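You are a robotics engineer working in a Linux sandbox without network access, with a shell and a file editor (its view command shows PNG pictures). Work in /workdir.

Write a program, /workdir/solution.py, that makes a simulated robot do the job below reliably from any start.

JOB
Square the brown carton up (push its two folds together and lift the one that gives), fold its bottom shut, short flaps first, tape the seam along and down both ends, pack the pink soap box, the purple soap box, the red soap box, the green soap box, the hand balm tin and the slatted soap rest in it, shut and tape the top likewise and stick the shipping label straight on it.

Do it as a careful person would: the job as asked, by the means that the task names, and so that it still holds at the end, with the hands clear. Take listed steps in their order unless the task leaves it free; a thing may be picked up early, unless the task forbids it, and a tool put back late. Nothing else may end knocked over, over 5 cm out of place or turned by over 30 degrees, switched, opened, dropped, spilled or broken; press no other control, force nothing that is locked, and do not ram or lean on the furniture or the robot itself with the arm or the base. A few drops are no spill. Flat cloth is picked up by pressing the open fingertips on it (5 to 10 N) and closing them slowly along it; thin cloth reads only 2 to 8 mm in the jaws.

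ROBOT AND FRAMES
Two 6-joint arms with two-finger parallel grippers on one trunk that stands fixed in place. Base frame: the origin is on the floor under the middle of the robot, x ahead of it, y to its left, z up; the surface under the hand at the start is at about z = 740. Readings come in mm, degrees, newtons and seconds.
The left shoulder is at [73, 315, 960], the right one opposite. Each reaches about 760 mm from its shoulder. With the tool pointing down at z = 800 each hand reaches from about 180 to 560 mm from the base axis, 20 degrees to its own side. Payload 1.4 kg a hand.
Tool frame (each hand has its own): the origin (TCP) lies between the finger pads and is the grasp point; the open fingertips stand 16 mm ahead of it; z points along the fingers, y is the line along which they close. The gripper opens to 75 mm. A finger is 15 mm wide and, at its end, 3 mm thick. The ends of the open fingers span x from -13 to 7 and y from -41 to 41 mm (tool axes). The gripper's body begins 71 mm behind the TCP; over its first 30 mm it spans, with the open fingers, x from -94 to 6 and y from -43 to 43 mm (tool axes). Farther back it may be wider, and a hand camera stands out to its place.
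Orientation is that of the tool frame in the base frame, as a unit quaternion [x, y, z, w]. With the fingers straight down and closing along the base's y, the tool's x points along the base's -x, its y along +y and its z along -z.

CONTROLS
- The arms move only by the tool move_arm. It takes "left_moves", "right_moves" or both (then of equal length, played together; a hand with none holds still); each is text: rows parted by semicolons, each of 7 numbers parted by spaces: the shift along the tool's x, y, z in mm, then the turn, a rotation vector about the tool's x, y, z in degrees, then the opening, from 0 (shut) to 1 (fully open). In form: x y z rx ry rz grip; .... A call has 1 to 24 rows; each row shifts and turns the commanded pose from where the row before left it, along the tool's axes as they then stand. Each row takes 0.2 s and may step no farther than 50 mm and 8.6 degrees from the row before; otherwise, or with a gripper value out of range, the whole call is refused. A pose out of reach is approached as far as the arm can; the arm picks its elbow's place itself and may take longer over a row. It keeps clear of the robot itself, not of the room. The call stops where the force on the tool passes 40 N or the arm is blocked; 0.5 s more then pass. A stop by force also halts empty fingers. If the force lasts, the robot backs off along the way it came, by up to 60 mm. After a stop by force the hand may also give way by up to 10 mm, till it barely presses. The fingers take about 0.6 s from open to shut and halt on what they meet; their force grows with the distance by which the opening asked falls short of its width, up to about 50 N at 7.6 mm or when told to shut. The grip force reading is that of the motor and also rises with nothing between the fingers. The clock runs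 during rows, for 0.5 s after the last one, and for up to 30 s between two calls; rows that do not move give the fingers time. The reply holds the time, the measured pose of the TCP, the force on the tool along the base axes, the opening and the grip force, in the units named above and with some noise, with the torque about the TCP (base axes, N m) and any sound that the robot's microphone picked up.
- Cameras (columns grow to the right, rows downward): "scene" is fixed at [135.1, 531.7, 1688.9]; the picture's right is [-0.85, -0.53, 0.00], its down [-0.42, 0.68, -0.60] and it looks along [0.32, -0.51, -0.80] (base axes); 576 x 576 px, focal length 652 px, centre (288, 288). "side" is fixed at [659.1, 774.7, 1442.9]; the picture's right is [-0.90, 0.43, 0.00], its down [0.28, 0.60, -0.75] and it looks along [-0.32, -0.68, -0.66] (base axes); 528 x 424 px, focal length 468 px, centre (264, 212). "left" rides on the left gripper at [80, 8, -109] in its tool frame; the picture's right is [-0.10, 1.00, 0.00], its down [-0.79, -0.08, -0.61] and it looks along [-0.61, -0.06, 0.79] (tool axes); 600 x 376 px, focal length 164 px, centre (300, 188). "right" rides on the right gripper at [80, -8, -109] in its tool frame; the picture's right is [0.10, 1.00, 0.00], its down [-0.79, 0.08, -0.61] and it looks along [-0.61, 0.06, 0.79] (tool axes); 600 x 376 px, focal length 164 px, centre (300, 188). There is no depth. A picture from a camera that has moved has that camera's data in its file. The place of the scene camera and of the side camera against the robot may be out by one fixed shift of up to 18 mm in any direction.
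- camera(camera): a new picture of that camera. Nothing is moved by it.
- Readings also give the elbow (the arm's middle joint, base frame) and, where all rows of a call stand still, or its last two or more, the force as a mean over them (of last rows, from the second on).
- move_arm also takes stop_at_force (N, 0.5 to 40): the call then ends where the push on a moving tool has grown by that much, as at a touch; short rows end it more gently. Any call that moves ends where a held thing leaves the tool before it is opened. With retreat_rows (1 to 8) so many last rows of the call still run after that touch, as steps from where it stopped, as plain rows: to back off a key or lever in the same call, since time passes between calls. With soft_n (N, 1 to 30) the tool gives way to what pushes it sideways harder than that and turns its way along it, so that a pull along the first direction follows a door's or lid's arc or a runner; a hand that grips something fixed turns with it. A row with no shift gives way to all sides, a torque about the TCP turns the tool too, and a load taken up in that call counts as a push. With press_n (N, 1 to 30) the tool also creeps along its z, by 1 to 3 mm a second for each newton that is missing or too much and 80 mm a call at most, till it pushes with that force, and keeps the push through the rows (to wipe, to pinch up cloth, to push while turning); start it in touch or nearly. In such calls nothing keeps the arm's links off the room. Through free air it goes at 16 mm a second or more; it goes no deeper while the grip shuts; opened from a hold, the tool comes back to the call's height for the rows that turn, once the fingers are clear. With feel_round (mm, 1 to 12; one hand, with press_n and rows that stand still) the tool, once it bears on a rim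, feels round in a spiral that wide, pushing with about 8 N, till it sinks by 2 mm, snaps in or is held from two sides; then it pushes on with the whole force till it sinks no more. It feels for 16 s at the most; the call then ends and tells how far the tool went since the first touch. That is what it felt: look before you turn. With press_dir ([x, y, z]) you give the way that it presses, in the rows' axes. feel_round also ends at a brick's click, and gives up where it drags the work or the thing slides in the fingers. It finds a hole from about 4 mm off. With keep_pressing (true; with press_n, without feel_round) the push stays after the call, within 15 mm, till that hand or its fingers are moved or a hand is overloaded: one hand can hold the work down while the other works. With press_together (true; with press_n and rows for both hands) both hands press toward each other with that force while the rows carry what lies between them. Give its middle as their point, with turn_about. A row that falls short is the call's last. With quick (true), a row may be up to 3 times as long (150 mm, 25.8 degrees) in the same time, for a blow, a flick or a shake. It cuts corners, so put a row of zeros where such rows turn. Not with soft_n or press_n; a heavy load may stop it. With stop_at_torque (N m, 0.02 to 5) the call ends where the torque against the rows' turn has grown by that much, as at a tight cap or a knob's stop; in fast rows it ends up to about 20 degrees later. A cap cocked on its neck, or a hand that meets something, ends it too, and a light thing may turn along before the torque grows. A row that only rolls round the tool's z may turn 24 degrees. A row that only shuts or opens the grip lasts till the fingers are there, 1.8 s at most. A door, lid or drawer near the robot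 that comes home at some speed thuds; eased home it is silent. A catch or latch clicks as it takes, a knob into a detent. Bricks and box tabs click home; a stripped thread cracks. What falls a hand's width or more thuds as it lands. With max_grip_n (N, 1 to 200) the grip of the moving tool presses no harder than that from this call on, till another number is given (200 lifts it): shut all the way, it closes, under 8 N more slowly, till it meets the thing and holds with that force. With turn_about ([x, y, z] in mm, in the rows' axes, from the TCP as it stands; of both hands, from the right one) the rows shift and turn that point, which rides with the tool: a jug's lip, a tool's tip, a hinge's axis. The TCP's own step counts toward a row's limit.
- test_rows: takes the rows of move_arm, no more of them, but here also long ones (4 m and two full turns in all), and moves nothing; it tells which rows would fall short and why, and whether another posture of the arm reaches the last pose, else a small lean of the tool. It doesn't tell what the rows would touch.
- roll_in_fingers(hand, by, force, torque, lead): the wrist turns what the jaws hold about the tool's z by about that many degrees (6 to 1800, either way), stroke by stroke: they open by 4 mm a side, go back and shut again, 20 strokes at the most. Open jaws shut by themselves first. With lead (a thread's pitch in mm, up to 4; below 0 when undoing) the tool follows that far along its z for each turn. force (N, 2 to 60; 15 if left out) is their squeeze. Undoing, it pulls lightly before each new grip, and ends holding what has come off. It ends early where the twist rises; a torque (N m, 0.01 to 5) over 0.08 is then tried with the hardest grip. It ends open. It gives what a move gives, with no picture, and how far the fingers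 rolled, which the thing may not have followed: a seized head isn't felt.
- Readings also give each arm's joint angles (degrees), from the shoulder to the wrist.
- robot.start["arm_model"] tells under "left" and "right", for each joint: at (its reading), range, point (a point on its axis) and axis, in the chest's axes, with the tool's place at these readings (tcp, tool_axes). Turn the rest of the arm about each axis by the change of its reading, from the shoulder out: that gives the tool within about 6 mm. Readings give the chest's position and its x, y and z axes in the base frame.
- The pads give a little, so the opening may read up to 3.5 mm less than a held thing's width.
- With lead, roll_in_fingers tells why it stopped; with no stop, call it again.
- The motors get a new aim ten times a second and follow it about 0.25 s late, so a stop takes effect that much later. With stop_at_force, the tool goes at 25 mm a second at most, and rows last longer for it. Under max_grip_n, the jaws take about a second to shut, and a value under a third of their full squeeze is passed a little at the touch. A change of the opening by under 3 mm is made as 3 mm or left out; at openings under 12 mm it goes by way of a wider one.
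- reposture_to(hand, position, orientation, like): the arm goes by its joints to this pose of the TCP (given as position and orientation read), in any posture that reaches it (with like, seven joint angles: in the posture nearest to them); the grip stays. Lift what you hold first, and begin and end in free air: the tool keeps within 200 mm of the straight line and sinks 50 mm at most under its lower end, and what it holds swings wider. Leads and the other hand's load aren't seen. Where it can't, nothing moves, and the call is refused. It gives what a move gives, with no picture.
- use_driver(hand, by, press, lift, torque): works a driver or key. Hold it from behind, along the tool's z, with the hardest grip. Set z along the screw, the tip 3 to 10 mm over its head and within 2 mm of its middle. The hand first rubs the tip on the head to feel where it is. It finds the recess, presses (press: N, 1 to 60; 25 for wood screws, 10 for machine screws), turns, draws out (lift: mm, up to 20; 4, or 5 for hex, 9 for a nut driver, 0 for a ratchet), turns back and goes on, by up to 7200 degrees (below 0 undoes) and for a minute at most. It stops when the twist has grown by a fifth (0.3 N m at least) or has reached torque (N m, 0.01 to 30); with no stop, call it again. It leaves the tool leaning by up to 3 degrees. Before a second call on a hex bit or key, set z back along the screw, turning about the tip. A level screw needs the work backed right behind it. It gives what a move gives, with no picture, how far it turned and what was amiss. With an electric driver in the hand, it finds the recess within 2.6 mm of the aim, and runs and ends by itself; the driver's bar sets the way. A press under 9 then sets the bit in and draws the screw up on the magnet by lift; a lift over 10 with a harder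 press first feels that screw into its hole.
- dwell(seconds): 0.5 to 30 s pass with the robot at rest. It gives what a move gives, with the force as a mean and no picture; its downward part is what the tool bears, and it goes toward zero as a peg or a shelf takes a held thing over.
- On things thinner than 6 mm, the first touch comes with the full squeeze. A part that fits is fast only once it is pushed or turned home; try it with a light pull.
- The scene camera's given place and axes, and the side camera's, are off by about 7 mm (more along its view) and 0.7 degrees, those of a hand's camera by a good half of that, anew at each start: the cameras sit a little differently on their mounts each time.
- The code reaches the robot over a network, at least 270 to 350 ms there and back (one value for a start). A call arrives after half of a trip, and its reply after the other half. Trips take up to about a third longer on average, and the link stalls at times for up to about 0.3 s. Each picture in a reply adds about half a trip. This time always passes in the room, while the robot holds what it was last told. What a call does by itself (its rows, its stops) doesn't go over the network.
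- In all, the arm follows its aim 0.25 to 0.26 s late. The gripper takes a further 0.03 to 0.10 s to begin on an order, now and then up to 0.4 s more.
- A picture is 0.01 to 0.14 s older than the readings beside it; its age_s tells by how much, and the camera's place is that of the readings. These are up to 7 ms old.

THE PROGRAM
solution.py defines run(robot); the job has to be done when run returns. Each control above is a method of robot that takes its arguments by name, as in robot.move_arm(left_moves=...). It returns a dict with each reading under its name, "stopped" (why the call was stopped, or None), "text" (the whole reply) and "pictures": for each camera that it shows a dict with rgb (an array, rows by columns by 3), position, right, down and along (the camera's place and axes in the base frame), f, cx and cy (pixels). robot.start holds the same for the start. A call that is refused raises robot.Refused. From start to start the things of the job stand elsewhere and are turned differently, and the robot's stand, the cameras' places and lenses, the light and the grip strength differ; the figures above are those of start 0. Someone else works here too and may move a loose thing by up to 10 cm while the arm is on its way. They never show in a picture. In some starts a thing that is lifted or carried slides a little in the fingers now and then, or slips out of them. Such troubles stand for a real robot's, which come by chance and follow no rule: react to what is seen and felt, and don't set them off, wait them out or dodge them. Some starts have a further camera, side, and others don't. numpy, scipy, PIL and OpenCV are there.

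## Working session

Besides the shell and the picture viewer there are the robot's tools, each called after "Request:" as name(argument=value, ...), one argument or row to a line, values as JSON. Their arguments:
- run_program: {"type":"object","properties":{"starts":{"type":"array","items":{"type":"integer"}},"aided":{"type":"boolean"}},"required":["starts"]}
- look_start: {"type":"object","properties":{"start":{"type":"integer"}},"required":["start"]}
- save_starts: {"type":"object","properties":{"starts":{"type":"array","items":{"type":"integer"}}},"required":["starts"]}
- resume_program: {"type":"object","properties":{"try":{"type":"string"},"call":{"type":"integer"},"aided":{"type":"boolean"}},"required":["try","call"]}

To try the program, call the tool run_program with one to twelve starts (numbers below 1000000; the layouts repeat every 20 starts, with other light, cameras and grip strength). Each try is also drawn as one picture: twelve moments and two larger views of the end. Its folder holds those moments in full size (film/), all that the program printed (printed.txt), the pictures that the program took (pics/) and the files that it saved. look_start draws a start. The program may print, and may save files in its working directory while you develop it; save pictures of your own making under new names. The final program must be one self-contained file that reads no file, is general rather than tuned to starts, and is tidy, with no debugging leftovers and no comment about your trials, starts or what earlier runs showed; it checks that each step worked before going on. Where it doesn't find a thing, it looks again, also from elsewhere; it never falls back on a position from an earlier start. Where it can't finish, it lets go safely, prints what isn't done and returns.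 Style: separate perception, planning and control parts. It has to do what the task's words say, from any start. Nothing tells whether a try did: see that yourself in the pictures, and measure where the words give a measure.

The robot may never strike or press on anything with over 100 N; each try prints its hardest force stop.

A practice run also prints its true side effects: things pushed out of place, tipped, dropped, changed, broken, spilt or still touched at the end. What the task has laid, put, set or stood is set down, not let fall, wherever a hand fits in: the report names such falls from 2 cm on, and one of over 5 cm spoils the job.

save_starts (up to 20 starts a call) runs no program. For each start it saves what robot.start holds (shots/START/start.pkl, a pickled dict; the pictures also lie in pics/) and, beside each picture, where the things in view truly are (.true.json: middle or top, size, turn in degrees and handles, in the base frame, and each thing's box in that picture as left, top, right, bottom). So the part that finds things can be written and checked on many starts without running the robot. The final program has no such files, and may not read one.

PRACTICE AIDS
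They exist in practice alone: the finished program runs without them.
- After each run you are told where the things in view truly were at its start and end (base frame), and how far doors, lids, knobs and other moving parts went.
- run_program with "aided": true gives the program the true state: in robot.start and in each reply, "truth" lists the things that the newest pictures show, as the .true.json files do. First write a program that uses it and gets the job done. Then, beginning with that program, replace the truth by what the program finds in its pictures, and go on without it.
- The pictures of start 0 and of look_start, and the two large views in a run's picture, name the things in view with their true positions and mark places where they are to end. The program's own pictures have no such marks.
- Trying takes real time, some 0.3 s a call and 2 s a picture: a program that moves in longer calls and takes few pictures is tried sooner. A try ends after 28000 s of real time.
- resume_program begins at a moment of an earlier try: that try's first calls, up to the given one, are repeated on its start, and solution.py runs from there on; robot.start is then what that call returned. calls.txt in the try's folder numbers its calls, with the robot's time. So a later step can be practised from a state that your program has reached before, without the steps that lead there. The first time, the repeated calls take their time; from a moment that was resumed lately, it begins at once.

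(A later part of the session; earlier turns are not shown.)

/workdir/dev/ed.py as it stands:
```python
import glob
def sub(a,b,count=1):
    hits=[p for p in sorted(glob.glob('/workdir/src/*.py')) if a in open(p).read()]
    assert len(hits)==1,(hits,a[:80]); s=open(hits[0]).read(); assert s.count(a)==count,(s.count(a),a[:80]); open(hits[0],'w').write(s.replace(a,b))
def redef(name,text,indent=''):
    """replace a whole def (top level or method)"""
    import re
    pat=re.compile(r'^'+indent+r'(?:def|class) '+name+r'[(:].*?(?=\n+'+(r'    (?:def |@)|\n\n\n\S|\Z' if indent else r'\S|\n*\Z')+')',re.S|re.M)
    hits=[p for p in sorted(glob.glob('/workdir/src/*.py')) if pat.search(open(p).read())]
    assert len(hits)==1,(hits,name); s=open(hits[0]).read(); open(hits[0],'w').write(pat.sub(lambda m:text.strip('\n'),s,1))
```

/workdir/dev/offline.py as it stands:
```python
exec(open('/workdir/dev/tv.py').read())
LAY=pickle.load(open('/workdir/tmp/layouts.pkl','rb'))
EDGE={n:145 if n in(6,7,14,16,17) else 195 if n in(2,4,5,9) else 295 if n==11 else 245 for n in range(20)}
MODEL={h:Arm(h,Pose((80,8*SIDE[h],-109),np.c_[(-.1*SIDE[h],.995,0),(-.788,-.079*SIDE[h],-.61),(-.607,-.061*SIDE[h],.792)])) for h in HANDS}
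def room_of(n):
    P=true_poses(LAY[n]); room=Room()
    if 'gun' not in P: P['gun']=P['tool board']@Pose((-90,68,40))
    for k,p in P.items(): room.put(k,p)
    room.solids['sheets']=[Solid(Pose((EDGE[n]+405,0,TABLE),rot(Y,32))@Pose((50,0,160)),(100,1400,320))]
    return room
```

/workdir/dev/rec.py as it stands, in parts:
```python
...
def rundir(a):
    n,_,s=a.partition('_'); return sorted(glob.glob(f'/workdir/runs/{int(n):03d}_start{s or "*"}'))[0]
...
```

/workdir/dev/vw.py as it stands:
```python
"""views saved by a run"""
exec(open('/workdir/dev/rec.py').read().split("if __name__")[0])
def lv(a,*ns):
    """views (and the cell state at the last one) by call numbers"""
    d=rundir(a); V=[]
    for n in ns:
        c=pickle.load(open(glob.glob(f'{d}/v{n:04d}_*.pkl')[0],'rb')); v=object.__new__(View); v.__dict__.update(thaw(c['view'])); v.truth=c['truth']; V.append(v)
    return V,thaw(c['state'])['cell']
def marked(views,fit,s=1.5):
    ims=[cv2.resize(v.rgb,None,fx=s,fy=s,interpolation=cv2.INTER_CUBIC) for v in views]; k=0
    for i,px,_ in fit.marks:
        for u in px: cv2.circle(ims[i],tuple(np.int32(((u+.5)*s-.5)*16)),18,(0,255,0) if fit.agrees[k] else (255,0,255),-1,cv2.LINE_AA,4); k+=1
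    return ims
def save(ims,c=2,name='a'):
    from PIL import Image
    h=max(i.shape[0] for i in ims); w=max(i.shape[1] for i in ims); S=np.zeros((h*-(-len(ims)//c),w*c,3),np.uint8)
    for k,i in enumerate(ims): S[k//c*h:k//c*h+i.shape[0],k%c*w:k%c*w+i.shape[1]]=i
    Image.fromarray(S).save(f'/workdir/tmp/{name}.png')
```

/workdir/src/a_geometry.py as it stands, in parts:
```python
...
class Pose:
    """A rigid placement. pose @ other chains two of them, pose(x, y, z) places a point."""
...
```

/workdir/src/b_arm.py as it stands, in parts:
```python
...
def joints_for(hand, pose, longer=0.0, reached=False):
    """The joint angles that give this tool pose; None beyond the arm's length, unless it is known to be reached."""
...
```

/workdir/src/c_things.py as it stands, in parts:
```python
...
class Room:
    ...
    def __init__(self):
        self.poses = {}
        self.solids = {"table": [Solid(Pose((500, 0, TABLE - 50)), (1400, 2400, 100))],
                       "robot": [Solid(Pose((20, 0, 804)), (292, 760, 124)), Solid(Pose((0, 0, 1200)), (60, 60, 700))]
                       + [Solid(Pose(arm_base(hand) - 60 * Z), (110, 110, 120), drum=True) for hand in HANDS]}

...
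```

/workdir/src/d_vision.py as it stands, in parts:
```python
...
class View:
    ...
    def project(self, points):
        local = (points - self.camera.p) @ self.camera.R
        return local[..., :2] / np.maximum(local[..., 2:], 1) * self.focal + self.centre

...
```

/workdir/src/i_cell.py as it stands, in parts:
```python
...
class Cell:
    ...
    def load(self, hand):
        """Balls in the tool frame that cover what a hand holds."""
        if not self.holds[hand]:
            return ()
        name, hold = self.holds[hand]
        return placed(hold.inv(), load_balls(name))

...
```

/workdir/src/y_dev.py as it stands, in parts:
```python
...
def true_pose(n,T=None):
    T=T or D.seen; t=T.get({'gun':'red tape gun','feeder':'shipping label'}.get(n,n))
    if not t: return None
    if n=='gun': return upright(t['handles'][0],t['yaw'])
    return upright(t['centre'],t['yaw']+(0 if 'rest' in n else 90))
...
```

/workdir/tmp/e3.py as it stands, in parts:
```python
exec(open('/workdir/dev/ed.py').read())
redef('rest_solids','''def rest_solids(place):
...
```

View /workdir/tmp/a.png

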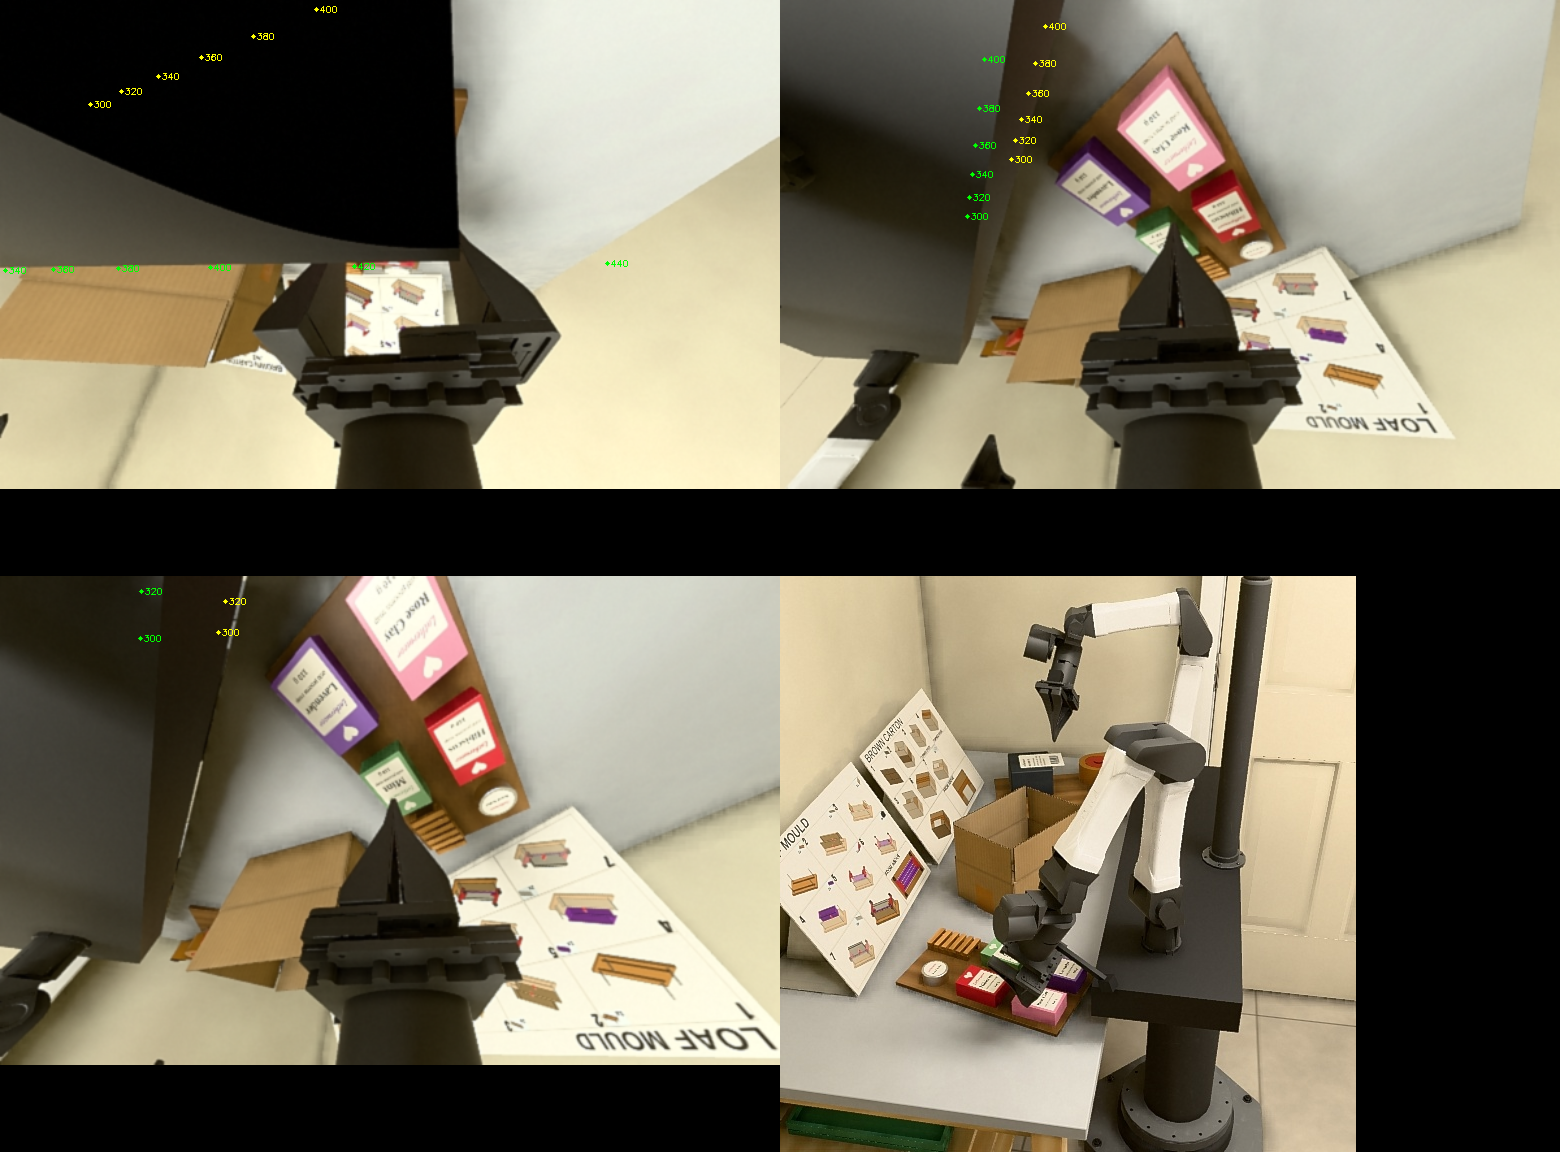

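```bash
cd /workdir; python3 - <<'E'
exec(open('/workdir/dev/ed.py').read())
sub("(292, 760, 124)","(292, 880, 124)")
E
./lg 90 109 "== 5" | grep -v "^ standing\|TRUE  " | cut -c1-200 | head -70
```

```text
#### 090_start109
== 5 turn_to_tape [130] t=262.8 real 290
 taping place (430,-25,65.0)
 [133] TRUE (371,-8,0.8) z131 up[-57 0 0] flaps -2 33 91 94 shear 89.0
 [138] TRUE carried (431,-30,64.4) z131 up[-57 0.1 -0.1] flaps -0 33 91 93 shear 87.6
 [141] TRUE t35 (431,-29,64.7) z132 up[-57 -0.1 -0.2] flaps 34 33 91 93 shear 87.6
 [148] TRUE (430,-29,64.3) z131 up[-57 0 0] flaps 16 33 91 93 shear 87.6
== 6 fold_long_flaps [149] t=295.5 real 329
 [153] TRUE (430,-29,64.2) z131 up[-57 0.1 -0.1] flaps 16 33 91 93 shear 87.6
 flaps 94 [-9.6 9.7 -4.5] [-2.5 -0.6 2.1]
 [161] TRUE (432,-25,64.8) z131 up[-57 0.1 -0 ] flaps 89 90 91 93 shear 87.8
 [167] TRUE (433,-25,65.4) z131 up[-57 0 -0.1] flaps 52 53 91 93 shear 87.6
== 7 fetch_gun [168] t=328.9 real 364
 regrasp at (312,-355,-95.0) 1.00
 gun (335,-342,6.3) z40 up1 sure 0.75 err [-1.9 -1.1 1.3] z40
 gun (316,-354,-95.9) z40 up1 sure 0.68 err [0.9 0.9 0.1] z40
== 8 tape_seam [181] t=353.3 real 391
 gun (314,-355,-94.6) z40 up1 sure 0.80 err [-1.1 -0.1 1.4] z40
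 astray right 56
 [192] TRUE (433,-24,65.1) z131 up[-57 0 0.1] flaps 52 53 91 93 shear None
 [193] seen [-8.4 -151.3 43.8] sure 0.52 roller [-6.8 -151.1 51.9] true [-10.4 -144.8 46.4] handle in hand [6.3 -2.4 -0.5] F [-0.2 1.1 -5.9] w21.8
 holds at [0.3 64.3 -8.9]
 [197] TRUE shut (433,-26,65.1) z131 up[-57 -0 -0.1] flaps 90 90 91 93 shear 87.6
 TEXT[198] ['right hand out of reach, approached as far as the arm can: row 1 (row 1: joint 3 at its end (1 is at the shoulder); short by 20.0 mm and 4.0 degrees)']
!! [198] Trouble("the right hand can't reach that far") ['tape_seam:2263', 'run_tape:2248', 'start_tape:2177', 'hover:2156', 'run:2148', 'go:1551']
 [199] TRUE trouble (433,-26,65.1) z131 up[-57 -0 -0.1] flaps 90 90 91 93 shear 87.6
 TEXT[200] ['right hand out of reach, approached as far as the arm can: row 3 (row 3: joint 3 at its end (1 is at the shoulder); short by 34.0 mm and 6.0 degrees)']
!! [200] Trouble("the right hand can't reach that far") ['free_hands:2522', 'lay_gun:2113', 'bring_gun:2108', 'travel:1637', 'go:1551']
 [201] TRUE trouble (433,-26,65.1) z131 up[-57 -0 -0.1] flaps 90 90 91 93 shear 87.6
 TEXT[202] ['right hand out of reach, approached as far as the arm can: row 1 (row 1: joint 3 at its end (1 is at the shoulder); short by 12.0 mm and 2.0 degrees)']
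!! [202] Trouble("the right hand can't reach that far") ['free_hands:2522', 'lay_gun:2113', 'bring_gun:2108', 'travel:1637', 'go:1551']
 [203] TRUE trouble (433,-26,65.1) z131 up[-57 -0 -0.1] flaps 90 90 91 93 shear 87.6
 TEXT[204] ['right hand out of reach, approached as far as the arm can: row 1 (row 1: joint 3, 4 at its end (1 is at the shoulder); short by 12.0 mm and 2.0 degrees)']
!! [204] Trouble("the right hand can't reach that far") ['free_hands:2522', 'lay_gun:2113', 'bring_gun:2108', 'travel:1637', 'go:1551']
 [205] TRUE trouble (433,-26,65.1) z131 up[-57 -0 -0.1] flaps 90 90 91 93 shear 87.6
 TEXT[206] ['right hand out of reach, approached as far as the arm can: row 1 (row 1: joint 3, 4 at its end (1 is at the shoulder); short by 30.0 mm and 5.0 degrees)']
!! [206] Trouble("the right hand can't reach that far") ['free_hands:2522', 'lay_gun:2113', 'bring_gun:2108', 'travel:1637', 'go:1551']
 [207] TRUE trouble (433,-26,65.1) z131 up[-57 -0 -0.1] flaps 90 90 91 93 shear 87.6
!! GAVE UP
 TEXT[208] ['right hand out of reach, approached as far as the arm can: row 2 (row 2: joint 3, 4 at its end (1 is at the shoulder); short by 10.0 mm and 2.0 degrees)']
!! [208] Trouble("the right hand can't reach that far") ['clear_up:2534', 'free_hands:2522', 'lay_gun:2113', 'bring_gun:2108', 'travel:1637', 'go:1551', 'move:1547']
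 [209] TRUE fail (433,-26,65.1) z131 up[-57 -0 -0.1] flaps 90 90 91 93 shear 87.6
```

```bash
cd /workdir; ./lg 90 114 "== 16" | grep -v "^ standing\|TRUE  " | cut -c1-200 | head -50;  ./lg 90 119 "== 16" | grep -v "^ standing\|TRUE  " | cut -c1-200 | head -50
```

```text
#### 090_start114
== 16 pack the green soap box [388] t=749.0 real 845
 pick green soap box 1.00
 green soap box (256,300,-91.2) z11 up1 sure 0.62 err [-2.8 -0.8 -0.2] z26
 [400] TRUE (390,-14,-29.1) z52 up[57 0.1 0.1] flaps 0 1 1 1 shear None
 green soap box (411,25,60.8) z39 up1 sure 0.98 err [0.7 -1.4 -0.2] z54
== 17 pack the hand balm tin [406] t=784.2 real 881
 pick hand balm tin 1.00
 hand balm tin (350,204,-88.1) z11 up1 sure 0.92 err [-3.9 0.4 -0.1] z23
 [419] TRUE (389,-14,-29.2) z52 up[57 0.1 -0.2] flaps 0 1 1 1 shear 87.6
 hand balm tin (353,-65,60.3) z70 up1 sure 0.40 err [-4.4 -1.2 -89.7] z81
 hand balm tin (354,-68,60.3) z70 up1 sure 0.54 err [-3 -4.3 -89.7] z81
 hand balm tin (666,-377,60.3) z-0 up1 sure 0.00 err [309.3 -313 -89.7] z81
 hand balm tin (360,-62,60.3) z70 up1 sure 0.50 err [3.3 2.1 -89.7] z81
 hand balm tin (875,-53,60.3) z-0 up1 sure 0.00 err [518.2 10.6 -89.7] z81
 hand balm tin (365,-85,18.0) z94 up0 sure 0.67 err [8.1 -20.7 48 ] z81
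== 18 pack the slatted soap rest [432] t=838.5 real 933
 pick slatted soap rest 1.00
 slatted soap rest (260,186,-87.9) z11 up1 sure 1.00 err [-2.1 0 0.1] z20
 [444] TRUE (389,-14,-29.2) z52 up[57 0.1 -0.2] flaps 0 1 1 1 shear 87.6
 slatted soap rest (354,-66,61.5) z70 up1 sure 0.30 err [-8.6 -11.4 0.5] z103
 slatted soap rest (423,-26,-161.7) z49 up0 sure 0.61 err [59.9 28.8 -42.7] z103
== 19 hold_and_fold_over [453] t=885.4 real 983
 [457] TRUE (389,-14,-29.5) z52 up[57 0 -0] flaps 0 1 1 1 shear 87.6
 flaps 91 [-2 2.1 0.9] [-18.1 1.1 -5.8]
 [465] TRUE (413,17,-27.0) z52 up[57 0 -0.1] flaps 0 0 69 84 shear 87.6
 TEXT[467] ['stopped in row 9 (left hand): the force on the tool passed its limit at 47 N (the readings are from after the stop); the commanded pose is now the measured one']
!! [467] Trouble('a move ended early (stopped in row 9 (left hand): the force on the tool passed its limit at 47 N (the readings are from after the stop); the commanded pose is no ['hold_and_fold_over
 [468] TRUE trouble (416,8,-19.3) z52 up[57 0.1 -0.2] flaps -2 0 73 79 shear 87.6
 astray left 17
 [479] TRUE (417,10,-19.3) z52 up[57 0.1 -0.1] flaps -2 0 42 46 shear 87.6
 [483] TRUE (417,10,-19.2) z52 up[57 0 -0.1] flaps -2 0 42 46 shear 87.6
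 flaps 91 [0.2 0.8 1 ] [-7.6 0.9 -4.2]
 [491] TRUE (428,27,-17.6) z52 up[57 0 -0.1] flaps -2 0 77 89 shear 87.6
 [495] TRUE bar (435,18,-10.7) z52 up[57 0.1 -0.2] flaps -2 0 78 93 shear 87.6
!! [499] Trouble("the flap isn't in the fingers") ['hold_and_fold_over:2028', 'twist_far_flap:1979']
 [500] TRUE trouble (429,3,-9.0) z52 up[57 0.1 -0.1] flaps -5 -1 45 102 shear 87.6
 TEXT[507] ['heard: thud']
 [510] TRUE (423,3,-7.8) z52 up[57 0 -0.1] flaps -1 -1 39 62 shear 87.6
 make room
 folding place (330,-15,-30.0)
 [513] TRUE (424,3,-7.5) z52 up[57 0.1 0.1] flaps -1 -1 39 62 shear None
 [518] TRUE carried (334,-15,-28.2) z53 up[57 0.2 0.2] flaps -0 -1 39 62 shear None
 [525] TRUE (334,-15,-28.3) z52 up[57 -0 -0.1] flaps -0 -1 39 62 shear 87.6
 [529] TRUE (334,-15,-28.3) z52 up[57 -0 -0.1] flaps -0 -1 39 62 shear 87.6
 flaps 91 [0.1 -1.5 -0.2] [1.5 1.2 0.1]
 [537] TRUE (334,-15,-28.3) z52 up[57 -0 -0.1] flaps -0 -1 88 88 shear 87.6
 [541] TRUE bar (334,-15,-28.1) z52 up[57 0.1 -0.2] flaps -0 -1 91 94 shear 87.6
 [547] TRUE t45 (333,-14,-28.4) z52 up[57 0.1 -0.2] flaps -0 45 92 94 shear 87.6
 [551] TRUE t60 (333,-14,-28.3) z53 up[57 -0.2 0.2] flaps -5 59 86 89 shear 87.6
#### 090_start119
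== 16 pack the green soap box [361] t=683.5 real 789
 pick green soap box 1.00
 green soap box (495,245,4.7) z11 up1 sure 1.00 err [-0.3 1.7 -0.3] z26
 [373] TRUE (376,15,-29.1) z52 up[57 -0 0.2] flaps -0 1 0 1 shear None
 green soap box (398,53,60.5) z39 up1 sure 1.00 err [0.5 -0.2 0.5] z54
== 17 pack the hand balm tin [379] t=716.5 real 824
 pick hand balm tin 1.00
 hand balm tin (582,347,7.5) z11 up1 sure 0.84 err [-0.3 0.4 -0.5] z23
 [391] TRUE (375,15,-29.0) z52 up[57 0 -0.2] flaps -0 1 0 1 shear 87.6
 hand balm tin (336,-35,59.5) z70 up1 sure 0.42 err [-4.8 0.1 -15.5] z81
 hand balm tin (342,-32,59.5) z70 up1 sure 0.43 err [0.7 2.9 -15.5] z81
 hand balm tin (405,35,119.2) z94 up0 sure 0.43 err [64.3 69.6 44.2] z81
 hand balm tin (683,227,59.4) z-0 up1 sure 0.07 err [342.1 261.5 -15.6] z81
 hand balm tin (685,241,59.5) z-0 up1 sure 0.07 err [344.1 276.1 -15.5] z81
 hand balm tin (350,-54,61.9) z94 up0 sure 0.76 err [8.6 -19.1 -13.1] z81
== 18 pack the slatted soap rest [404] t=764.8 real 872
 pick slatted soap rest 1.00
 slatted soap rest (610,259,7.5) z11 up1 sure 1.00 err [0.2 0.8 -0.5] z20
 [416] TRUE (375,15,-29.0) z52 up[57 0 -0.2] flaps -0 1 0 1 shear 87.6
 slatted soap rest (340,-34,60.1) z70 up1 sure 0.33 err [-8.2 -8.2 0.1] z103
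 slatted soap rest (364,-17,60.4) z70 up1 sure 0.40 err [15.6 8.8 0.4] z103
 slatted soap rest (364,-17,60.3) z70 up1 sure 0.39 err [15.5 8.7 0.3] z103
 slatted soap rest (367,-13,60.7) z70 up1 sure 0.47 err [19.2 12.7 0.7] z103
 slatted soap rest (367,-13,60.6) z70 up1 sure 0.48 err [19.2 12.7 0.6] z103
 slatted soap rest (378,-106,58.7) z8 up1 sure 0.33 err [29.5 -79.7 -1.3] z103
!! [428] error("OpenCV(4.12.0) /io/opencv/modules/imgproc/src/imgwarp.cpp:1713: error: (-215:Assertion failed) dst.cols < SHRT_MAX && dst.rows < SHRT_MAX && src.cols < SHRT_MAX && ['step:2407', 'pack:
 [429] TRUE trouble (376,15,-29.2) z52 up[57 -0 0] flaps -0 1 0 1 shear 87.6
 slatted soap rest (370,-19,61.1) z70 up1 sure 0.37 err [21.7 6.8 1.1] z103
 slatted soap rest (407,5,-162.0) z49 up0 sure 0.55 err [59.4 31.3 -42 ] z103
 [436] TRUE (376,15,-29.2) z52 up[57 -0 0] flaps -0 1 0 1 shear 87.6
== 19 hold_and_fold_over [437] t=863.9 real 993
 [441] TRUE (375,15,-29.4) z52 up[57 0.1 -0.1] flaps -0 1 0 1 shear 87.6
 flaps 91 [-5 1.8 -3.1] [-15.4 0.6 -10.2]
 [449] TRUE (397,46,-27.6) z52 up[57 0 -0.1] flaps -0 1 69 84 shear 87.7
 TEXT[451] ['stopped in row 9 (left hand): the force on the tool passed its limit at 45 N (the readings are from after the stop); the commanded pose is now the measured one']
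!! [451] Trouble('a move ended early (stopped in row 9 (left hand): the force on the tool passed its limit at 45 N (the readings are from after the stop); the commanded pose is no ['hold_and_fold_over
 [452] TRUE trouble (390,31,-17.1) z52 up[57 0.1 -0.2] flaps -0 1 76 76 shear 87.7
 TEXT[455] ["right hand out of reach, approached as far as the arm can: row 1 (row 1: the arm can't take that pose from this posture; short by 0.0 mm and 3.0 degrees)"]
 astray right 25
 [463] TRUE (392,58,-11.9) z52 up[57 0.1 -0 ] flaps -0 1 43 44 shear 87.7
 [467] TRUE (391,58,-12.1) z52 up[57 0 -0.1] flaps -0 1 43 44 shear 87.7
 flaps 91 [1.2 -2.5 -4.8] [-5.3 -3.1 -1.4]
 [475] TRUE (391,58,-12.1) z52 up[57 0 -0.1] flaps -0 1 88 85 shear 87.7
 [479] TRUE bar (391,58,-11.8) z52 up[57 0.1 -0.2] flaps -0 1 90 95 shear 87.7
 [485] TRUE t45 (391,58,-11.8) z52 up[57 0.1 -0.2] flaps -0 44 90 95 shear 87.7
 [489] TRUE t60 (392,59,-11.3) z52 up[57 -0.1 -0.1] flaps -7 58 86 89 shear 87.6
 [496] TRUE (392,58,-11.5) z52 up[57 0 -0.1] flaps -1 30 81 88 shear 87.6
== 20 turn_to_tape [497] t=973.8 real 1171
 taping place (430,-10,70.0)
```

```bash
cd /workdir; ls runs/090_start114/v04[2-5]* runs/090_start119/v03[9]* runs/090_start119/v040*; cat > tmp/q1.py <<'E'
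exec(open('/workdir/dev/vw.py').read())
ims=[]
for r,lo,hi in (('90_114',421,432),('90_119',393,404)):
    ns=sorted(int(f[-10:-6]) for f in glob.glob(rundir(r)+'/v*_l.pkl')); ns=[n for n in ns if lo<n<=hi][:2]
    V,c=lv(r,*ns)
    for v in V:
        t=true_pose('hand balm tin',v.truth); u=np.int32(v.project(t.p))
        a=np.clip(u-(110,80),0,(380,216)); ims.append(cv2.resize(v.rgb[a[1]:a[1]+160,a[0]:a[0]+220],None,fx=3,fy=3,interpolation=cv2.INTER_CUBIC))
save(ims)
E
python3 tmp/q1.py; python3 dev/rec.py 90_109 186 200 r | cut -c1-200; python3 - <<'E'
import pickle
f=open('/workdir/runs/090_start109/rec.pkl','rb')
while True:
    try: r=pickle.load(f)
    except EOFError: break
    if 184<=r['n']<=202: print(r['n'],r['right_joint angles'],r['right_position'])
E
```

```text
runs/090_start114/v0424_l.pkl
runs/090_start114/v0427_l.pkl
runs/090_start114/v0429_l.pkl
runs/090_start114/v0431_l.pkl
runs/090_start114/v0436_l.pkl
runs/090_start114/v0443_l.pkl
runs/090_start114/v0444_r.pkl
runs/090_start114/v0449_l.pkl
runs/090_start114/v0452_l.pkl
runs/090_start114/v0456_l.pkl
runs/090_start114/v0457_r.pkl
runs/090_start119/v0390_l.pkl
runs/090_start119/v0391_r.pkl
runs/090_start119/v0396_l.pkl
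runs/090_start119/v0399_l.pkl
runs/090_start119/v0401_l.pkl
runs/090_start119/v0403_l.pkl
runs/090_start119/v0408_l.pkl
186 r t367.0 [ 310.7 -402.1   18.1] aim+ [ 0.8 -1.9  8.1] F [ 0.1 -0.7  0.6] w 65.2 
187 r t368.4 [ 309.6 -402.3   18.1] aim+ [ 1.9 -1.6  8.1] F [-1.5 -0.1 -0.9] w 21.8 
188 r t370.7 [ 307.2 -406.   119.1] aim+ [ 4.2 -6.  16.2] F [-0.1  0.5 -5.1] w 21.8 
189 r t374.7 [626.2 -91.2 378.9] aim+ [-5.4  8.1 19.5] F [ 0.4  1.  -3.4] w 21.8 
190 r t375.9 [613.3 -84.3 406.2] aim+ [ 7.6  1.1 -7.8] F [ 9.  -1.8 -1. ] w 21.8 
191 r t380.7 [612.5 -84.1 418.4] aim+ [  8.3   1.  -20. ] F [-1.1  0.3 -5.9] w 21.8 
194 r t385.1 [612.6 -84.  418.6] aim+ [  8.2   0.9 -20.2] F [ 0.1 -0.5 -5.9] w 21.8 
195 r t388.9 [612.7 -84.1 418.6] aim+ [  8.1   0.9 -20.3] F [-0.7 -0.3 -6.4] w 21.8 
196 r t390.4 [612.7 -84.1 418.6] aim+ [  8.1   0.9 -20.3] F [-0.4  0.  -4.3] w 21.8 
198 r t391.9 [612.7 -84.1 418.6] aim+ [ -2.    8.3 -69.5] F [-1.1  0.  -5.7] w 21.8 
200 r t393.8 [ 575.2 -123.8  387.1] aim+ [-263.3 -280.1 -249.3] F [ 4.1 -1.5  1.1] w 21.8 
185 [-4.9, 9.7, 0.0, 138.2, 29.0, 102.2, -91.9] [311.6, -399.9, 817.6]
186 [-4.4, 18.6, 0.0, 140.4, 18.1, 102.2, -91.7] [314.4, -398.1, 775.9]
187 [-4.5, 18.8, 0.0, 140.3, 18.3, 102.2, -91.7] [313.3, -398.4, 775.8]
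188 [-4.6, 0.8, 0.0, 131.7, 44.6, 103.2, -92.0] [310.3, -401.5, 876.8]
189 [6.7, 55.0, 0.0, 11.3, 53.5, 34.2, -21.7] [614.3, -105.3, 1139.5]
190 [7.3, 57.0, 0.0, 1.8, 57.6, 32.2, -24.7] [600.6, -98.7, 1166.2]
191 [7.3, 55.9, 0.0, 2.2, 56.2, 32.0, -24.6] [599.3, -98.6, 1178.3]
194 [7.3, 55.9, 0.0, 2.3, 56.2, 32.0, -24.6] [599.4, -98.6, 1178.4]
195 [7.3, 55.9, 0.0, 2.3, 56.1, 32.0, -24.6] [599.5, -98.6, 1178.5]
196 [7.3, 55.9, 0.0, 2.3, 56.1, 32.0, -24.6] [599.5, -98.6, 1178.5]
198 [7.3, 55.9, 0.0, 2.3, 56.1, 32.0, -24.6] [599.5, -98.6, 1178.5]
200 [5.4, 53.3, 0.0, 1.8, 78.3, 36.3, -44.5] [566.5, -136.1, 1149.1]
202 [4.7, 52.4, 0.0, 3.2, 83.9, 38.0, -50.6] [557.5, -148.7, 1135.9]
```

View /workdir/tmp/a.png

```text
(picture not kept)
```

```bash
cd /workdir; cat src/b_arm.py src/f_plan.py
```

```text
# --------------------------------------------------------------------------------------
# The arms' build
# --------------------------------------------------------------------------------------
SHOULDER_OUT, UPPER_ARM, FOREARM, FOREARM_RISE, WRIST_LINK = 20.0, 264.0, 245.0, 60.0, 74.0
TCP_FROM_WRIST = vec(44, 0, 166)
HAND_MASS_CENTRE = vec(-40, 0, -100)
FINGERTIP = 16.0
FULL_OPENING = 75.0
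# azimuth, shoulder, elbow, wrist pitch, wrist swing, roll
JOINT_LOW = vec(-140, -88, 26, -86, -88, -118)
JOINT_HIGH = vec(140, 118, 175, 86, 88, 118)
JOINT_STIFFNESS = vec(300, 300, 300, 15, 14, 11)  # N m per radian
WRIST_SAG = vec(0, 0, 0, 0.0037, 0.0037, 0)  # degrees per mm of the hand's lever
TOOL_AT_ZERO = np.array([[0, 0, 1], [0, 1, 0], [-1, 0, 0]], float)


def other(hand):
    return HANDS[1 - HANDS.index(hand)]


def arm_base(hand):
    return vec(60, 300 * SIDE[hand], 960)


def joints_for(hand, pose, longer=0.0, reached=False):
    """The joint angles that give this tool pose; None beyond the arm's length, unless it is known to be reached."""
    wrist = pose.apply(-TCP_FROM_WRIST) - arm_base(hand)
    azimuth = heading(wrist)
    R = rot(Z, -azimuth) @ pose.R
    swing = np.degrees(np.arcsin(max(-1, min(1, R[1, 2]))))
    pitch = heading((R[0, 2], -R[2, 2]))
    out = math.hypot(*wrist[:2]) - SHOULDER_OUT - longer - WRIST_LINK * cos(pitch)
    up = wrist[2] + WRIST_LINK * sin(pitch)
    fore, span = math.hypot(FOREARM, FOREARM_RISE), math.hypot(out, up)
    if not (reached or 40 < span < UPPER_ARM + fore - 3):
        return None
    bend = math.acos(min(1, (UPPER_ARM ** 2 + span ** 2 - fore ** 2) / (2 * UPPER_ARM * span)))
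    upper = heading((out, up)) + math.degrees(bend)
    lower = heading((out - UPPER_ARM * cos(upper), up - UPPER_ARM * sin(upper)))
    lower -= heading((FOREARM, FOREARM_RISE))
    roll = heading(((rot(Y, pitch) @ rot(Z, swing) @ TOOL_AT_ZERO).T @ R)[:, 0])
    return vec(azimuth, 90 - upper, upper - lower, pitch + lower, swing, roll)


def arm_chain(hand, q, longer=0.0):
    """The tool pose, and a point and the direction of each joint's axis."""
    p, R = arm_base(hand), np.eye(3)
    links = (((0, 0, 0), Z, q[0]), ((SHOULDER_OUT + longer, 0, 0), Y, q[1] - 90), ((UPPER_ARM, 0, 0), Y, q[2]),
             ((FOREARM, 0, FOREARM_RISE), Y, q[3]), ((WRIST_LINK, 0, 0), Z, q[4]), ((0, 0, 0), X, q[5]))
    points, axes = np.empty((2, 6, 3))
    for i, (offset, axis, angle) in enumerate(links):
        p, R = p + R @ offset, R @ rot(axis, angle)
        points[i], axes[i] = p, R @ axis
    R = R @ TOOL_AT_ZERO
    return Pose(p + R @ TCP_FROM_WRIST, R), points, axes


def joint_torques(points, axes, force, at):
    """The torque (N mm) that a force at a point puts on each joint."""
    return ((at - points) @ cross_matrix(force) * axes).sum(axis=1)


class Arm:
    """An arm as it truly stands. Its readings are off by small errors that calibration finds:
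    six joint offsets, the tool's shift in a middling pose, the base's tilt, the length, the camera's mount."""

    SPREAD = vec(0.3, 0.4, 0.4, 2.2, 2.2, 2.8, 2.5, 2.5, 5, 0.3, 0.3, 1, 3.5, 3.5, 8, 0.3, 0.3, 0.3)

    def __init__(self, hand, given_mount, errors=None):
        self.hand, self.given_mount = hand, given_mount
        self.errors = np.zeros(len(self.SPREAD)) if errors is None else errors
        side = SIDE[hand]
        usual = vec(0, 0.45, 0, 0, 0, 0, 0.5, -1.5 * side, -3.8, 0.2 * side, -0.5, -2.5, 0, 0, 0, 0, 0, 0)
        self.offsets, shift, tilt, (self.longer,), mount = np.split(usual + self.errors, (6, 9, 11, 12))
        self.mount = given_mount @ Pose(mount[:3], from_rotvec(mount[3:]))
        middling = Pose((380, 300 * side, 850), DOWN)
        drift = arm_chain(hand, joints_for(hand, middling) + self.offsets)[0].p - middling.p
        self.stand = Pose(shift - drift).turned(from_rotvec((*tilt, 0)), arm_base(hand))
        self.unstand = self.stand.inv()

    def _slack(self, q):
        pose, points, axes = arm_chain(self.hand, q)
        return self.offsets + WRIST_SAG * joint_torques(points, axes, -Z, pose.apply(HAND_MASS_CENTRE))

    def at(self, q):
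        """Where the tool truly is at these joint readings."""
        return self.stand @ arm_chain(self.hand, q + self._slack(q), self.longer)[0]

    def joints(self, pose):
        """The joint readings at which the tool truly has this pose, or None beyond the arm's length."""
        q = joints_for(self.hand, self.unstand @ pose, self.longer)
        return None if q is None else q - self._slack(q)

    def true(self, read):
        return self.at(joints_for(self.hand, read, reached=True))

    def to_read(self, pose):
        q = self.joints(pose)
        return pose if q is None else arm_chain(self.hand, np.clip(q, JOINT_LOW, JOINT_HIGH))[0]

    def margin(self, pose):
        """Degrees left to the nearest joint stop; below zero where the pose is out of reach."""
        q = self.joints(pose)
        return -99.0 if q is None else min((q - JOINT_LOW).min(), (JOINT_HIGH - q).min())


def under_load(hand, pose, *loads):
    """What to aim at so that the soft arm rests at pose while it exerts loads: (force, point)."""
    q = joints_for(hand, pose)
    if q is None:
        return pose
    _, points, axes = arm_chain(hand, q)
    torque = sum(joint_torques(points, axes, force, at) for force, at in loads) / 1000
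    return arm_chain(hand, q + np.degrees(torque / JOINT_STIFFNESS))[0]


def tip_pose(point, R, tip=(0, 0, FINGERTIP)):
    """The tool pose that puts the middle between the fingertips, or another spot of the tool, at this point."""
    return Pose(point - R @ tip, R)


@functools.cache
def hand_balls(opening):
    """Balls (x, y, z, radius) in the tool frame that cover a hand; the first three cover its camera."""
    balls = [(82, 0, -112, 20), (45, 0, -109, 9), (15, 0, -109, 9), (-44, 0, -120, 33), (-44, 0, -160, 36)]
    balls += [(x, y, -86, 18) for x in (-79, -56, -32, -9) for y in (-28, 0, 28)]
    for side in (1, -1):
        for x, y, z, r in ((2, 1.5, 13, 3), (-7, 1.5, 13, 3), (1, 3, 0, 6), (-11, 3, 0, 6), (-2, 6, -20, 9),
                           (-22, 6, -20, 9), (-5, 11, -44, 13), (-32, 11, -44, 13), (-8, 12, -62, 13),
                           (-45, 12, -62, 13), (-82, 10, -64, 12)):
            balls.append((x, side * (opening / 2 + y), z, r))
    return np.array(balls, float)


def placed(pose, balls):
    balls = np.reshape(balls, (-1, 4))
    return np.c_[pose.apply(balls[:, :3]), balls[:, 3]]


def arm_balls(hand, pose, opening):
    """Balls in the base frame that cover the hand, the wrist and the forearm."""
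    balls = placed(pose, hand_balls(round(opening)))
    q = joints_for(hand, pose)
    if q is None:
        return balls
    _, points, axes = arm_chain(hand, q)
    wrist = [(*(points[4] + 54 * axes[4]), 33), (*points[3], 48), (*points[2], 55)]
    fore = [(*(points[2] + (points[3] - points[2]) * part), 42) for part in (0.25, 0.5, 0.75)]
    return np.vstack([balls, wrist, fore])


def ball_gap(a, b):
    return (cdist(a[:, :3], b[:, :3]) - a[:, None, 3] - b[None, :, 3]).min()


# --------------------------------------------------------------------------------------
# Planning: ways through the room
# --------------------------------------------------------------------------------------
def route(arm, start, goal, opening, obstacles, other_arm, held=(), room_wanted=22.0):
    """Poses from start to goal that keep the arm and what it holds (balls in the tool frame) clear,
    and by how many mm the best way found falls short of that."""

    def gap(q):
        pose = arm.at(q)
        if arm.margin(pose) < -1:
            return -99.0
        balls = np.vstack([arm_balls(arm.hand, pose, opening), placed(pose, held)])
        return min(obstacles.gap(balls), ball_gap(balls, other_arm) - 15)

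    q0, q1 = arm.joints(start), arm.joints(goal)
    if q0 is None or q1 is None:
        return [goal], 0.0
    gap0, gap1 = gap(q0), gap(q1)
    chance = np.random.default_rng(0)
    best, least = None, np.inf
    for trial in range(400):
        spread = vec(12, 14, 14, 14, 8, 8) * min(1.8, 0.4 + trial / 40)
        parts = np.sort(chance.uniform(0, 1, 0 if trial == 0 else 1 if trial < 80 else 2))
        vias = [np.clip(q0 + (q1 - q0) * t + chance.normal(size=6) * spread, JOINT_LOW + 5, JOINT_HIGH - 5)
                for t in parts]
        knots = [q0, *vias, q1]
        way = np.vstack([np.linspace(a, b, int(np.abs((b - a) * (1.5, 1.5, 1, 1, 1, 0.7)).max() / 6) + 2)[1:]
                         for a, b in zip(knots, knots[1:])])
        short = 0.0
        for i in chance.permutation(len(way)):
            wanted = min(room_wanted, gap0 - 1 + 4 * (i + 1), gap1 - 1 + 4 * (len(way) - 1 - i))
            short = max(short, wanted - gap(way[i]))
            if short >= least:
                break
        if short < least:
            best, least = way, short
        if least == 0:
            break
    return [arm.at(q) for q in best[:-1]] + [goal], least


def parked(hand):
    return tip_pose(vec(290, 350 * SIDE[hand], 1010), rot(Y, -12) @ DOWN)


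def survey_poses(hand):
    """Views of the table from postures unlike enough to show all of an arm's errors."""
    postures = ((-24, -8, 100, 68, 0, -24), (-9, -9, 133, 22, 21, 42), (-3, 42, 75, 75, -43, 2),
                (-1, 7, 123, 79, -39, -81), (-57, -27, 160, -10, 6, -64), (-53, 22, 97, 68, 40, -37),
                (-61, 14, 110, 65, 25, 105))
    mirror = vec(SIDE[hand], 1, 1, 1, SIDE[hand], SIDE[hand])
    return [arm_chain(hand, mirror * posture)[0] for posture in postures]
```

```bash
cd /workdir; cat > tmp/q1.py <<'E'
exec(open('/workdir/dev/vw.py').read())
import re
d=rundir('90_109')
R=[]
f=open(d+'/rec.pkl','rb')
while True:
    try: R.append(pickle.load(f))
    except EOFError: break
R={r['n']:r for r in R}
L=open(d+'/calls.txt').read().splitlines()
print(len(L)); 
for l in L[186:192]: print(l[:300])
for n in (188,189,190):
    P=Pose(*R[n]['aim']['right']); print(n,P.p,joints_for('right',P,reached=True), R[n]['text'][-300:] if n==189 else '')
for r in ('90_100','90_102','90_107','90_112','90_114','90_116','90_117','90_119','90_106'):
    f=open(rundir(r)+'/rec.pkl','rb'); m={'left':(99,),'right':(99,)}
    while True:
        try: x=pickle.load(f)
        except EOFError: break
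        for h in m: m[h]=min(m[h],(x[h+'_joint angles'][3],x['n'],x['step']))
    print(r,m)
E
python3 tmp/q1.py
```

```text
209
187 368.4 s move_arm
188 370.7 s move_arm
189 374.7 s move_arm
190 375.9 s move_arm
191 380.7 s move_arm
192 381.0 s camera
188 [ 313.8 -406.4  892.6] [ -3.7  -0.1 130.2  46.3 -16.7 -90.8] 
189 [ 611.7  -96.7 1161.6] [  7.8  52.   13.8  51.4  55.4 -22.8] : 21.8
right_gripper_force: 51.8
right_joint angles: [6.7, 55.0, 0.0, 11.3, 53.5, 34.2, -21.7]
right_elbow: [294.9, -272.0, 1111.9]
right joints allow a turn about the tool's z of: [0.0, -10.0]
chest position: [-0.2, -0.0, 960.1]
chest axes: [[1.0, 0.0, -0.0001], [0.0, 1.0, 0.0], [0.0001, 0.0, 1.0]]
190 [ 611.7  -96.7 1161.6] [  7.8  52.   13.8  51.4  55.4 -22.8] 
90_100 {'left': (24.3, 251, 'tape_seam'), 'right': (41.4, 209, 'tape_seam')}
90_102 {'left': (36.9, 201, 'turn_to_tape'), 'right': (36.6, 259, 'tape_seam')}
90_107 {'left': (31.8, 244, 'tape_seam'), 'right': (38.2, 202, 'tape_seam')}
90_112 {'left': (40.3, 233, 'tape_seam'), 'right': (39.6, 586, 'tape_seam')}
90_114 {'left': (26.9, 703, 'stick_label'), 'right': (20.1, 200, 'tape_seam')}
90_116 {'left': (25.2, 146, 'turn_to_tape'), 'right': (38.6, 200, 'tape_seam')}
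90_117 {'left': (38.9, 301, 'tape_seam'), 'right': (15.6, 593, 'tape_seam')}
90_119 {'left': (17.4, 641, 'stick_label'), 'right': (39.7, 189, 'tape_seam')}
90_106 {'left': (41.3, 146, 'turn_to_tape'), 'right': (26.2, 200, 'tape_seam')}
```

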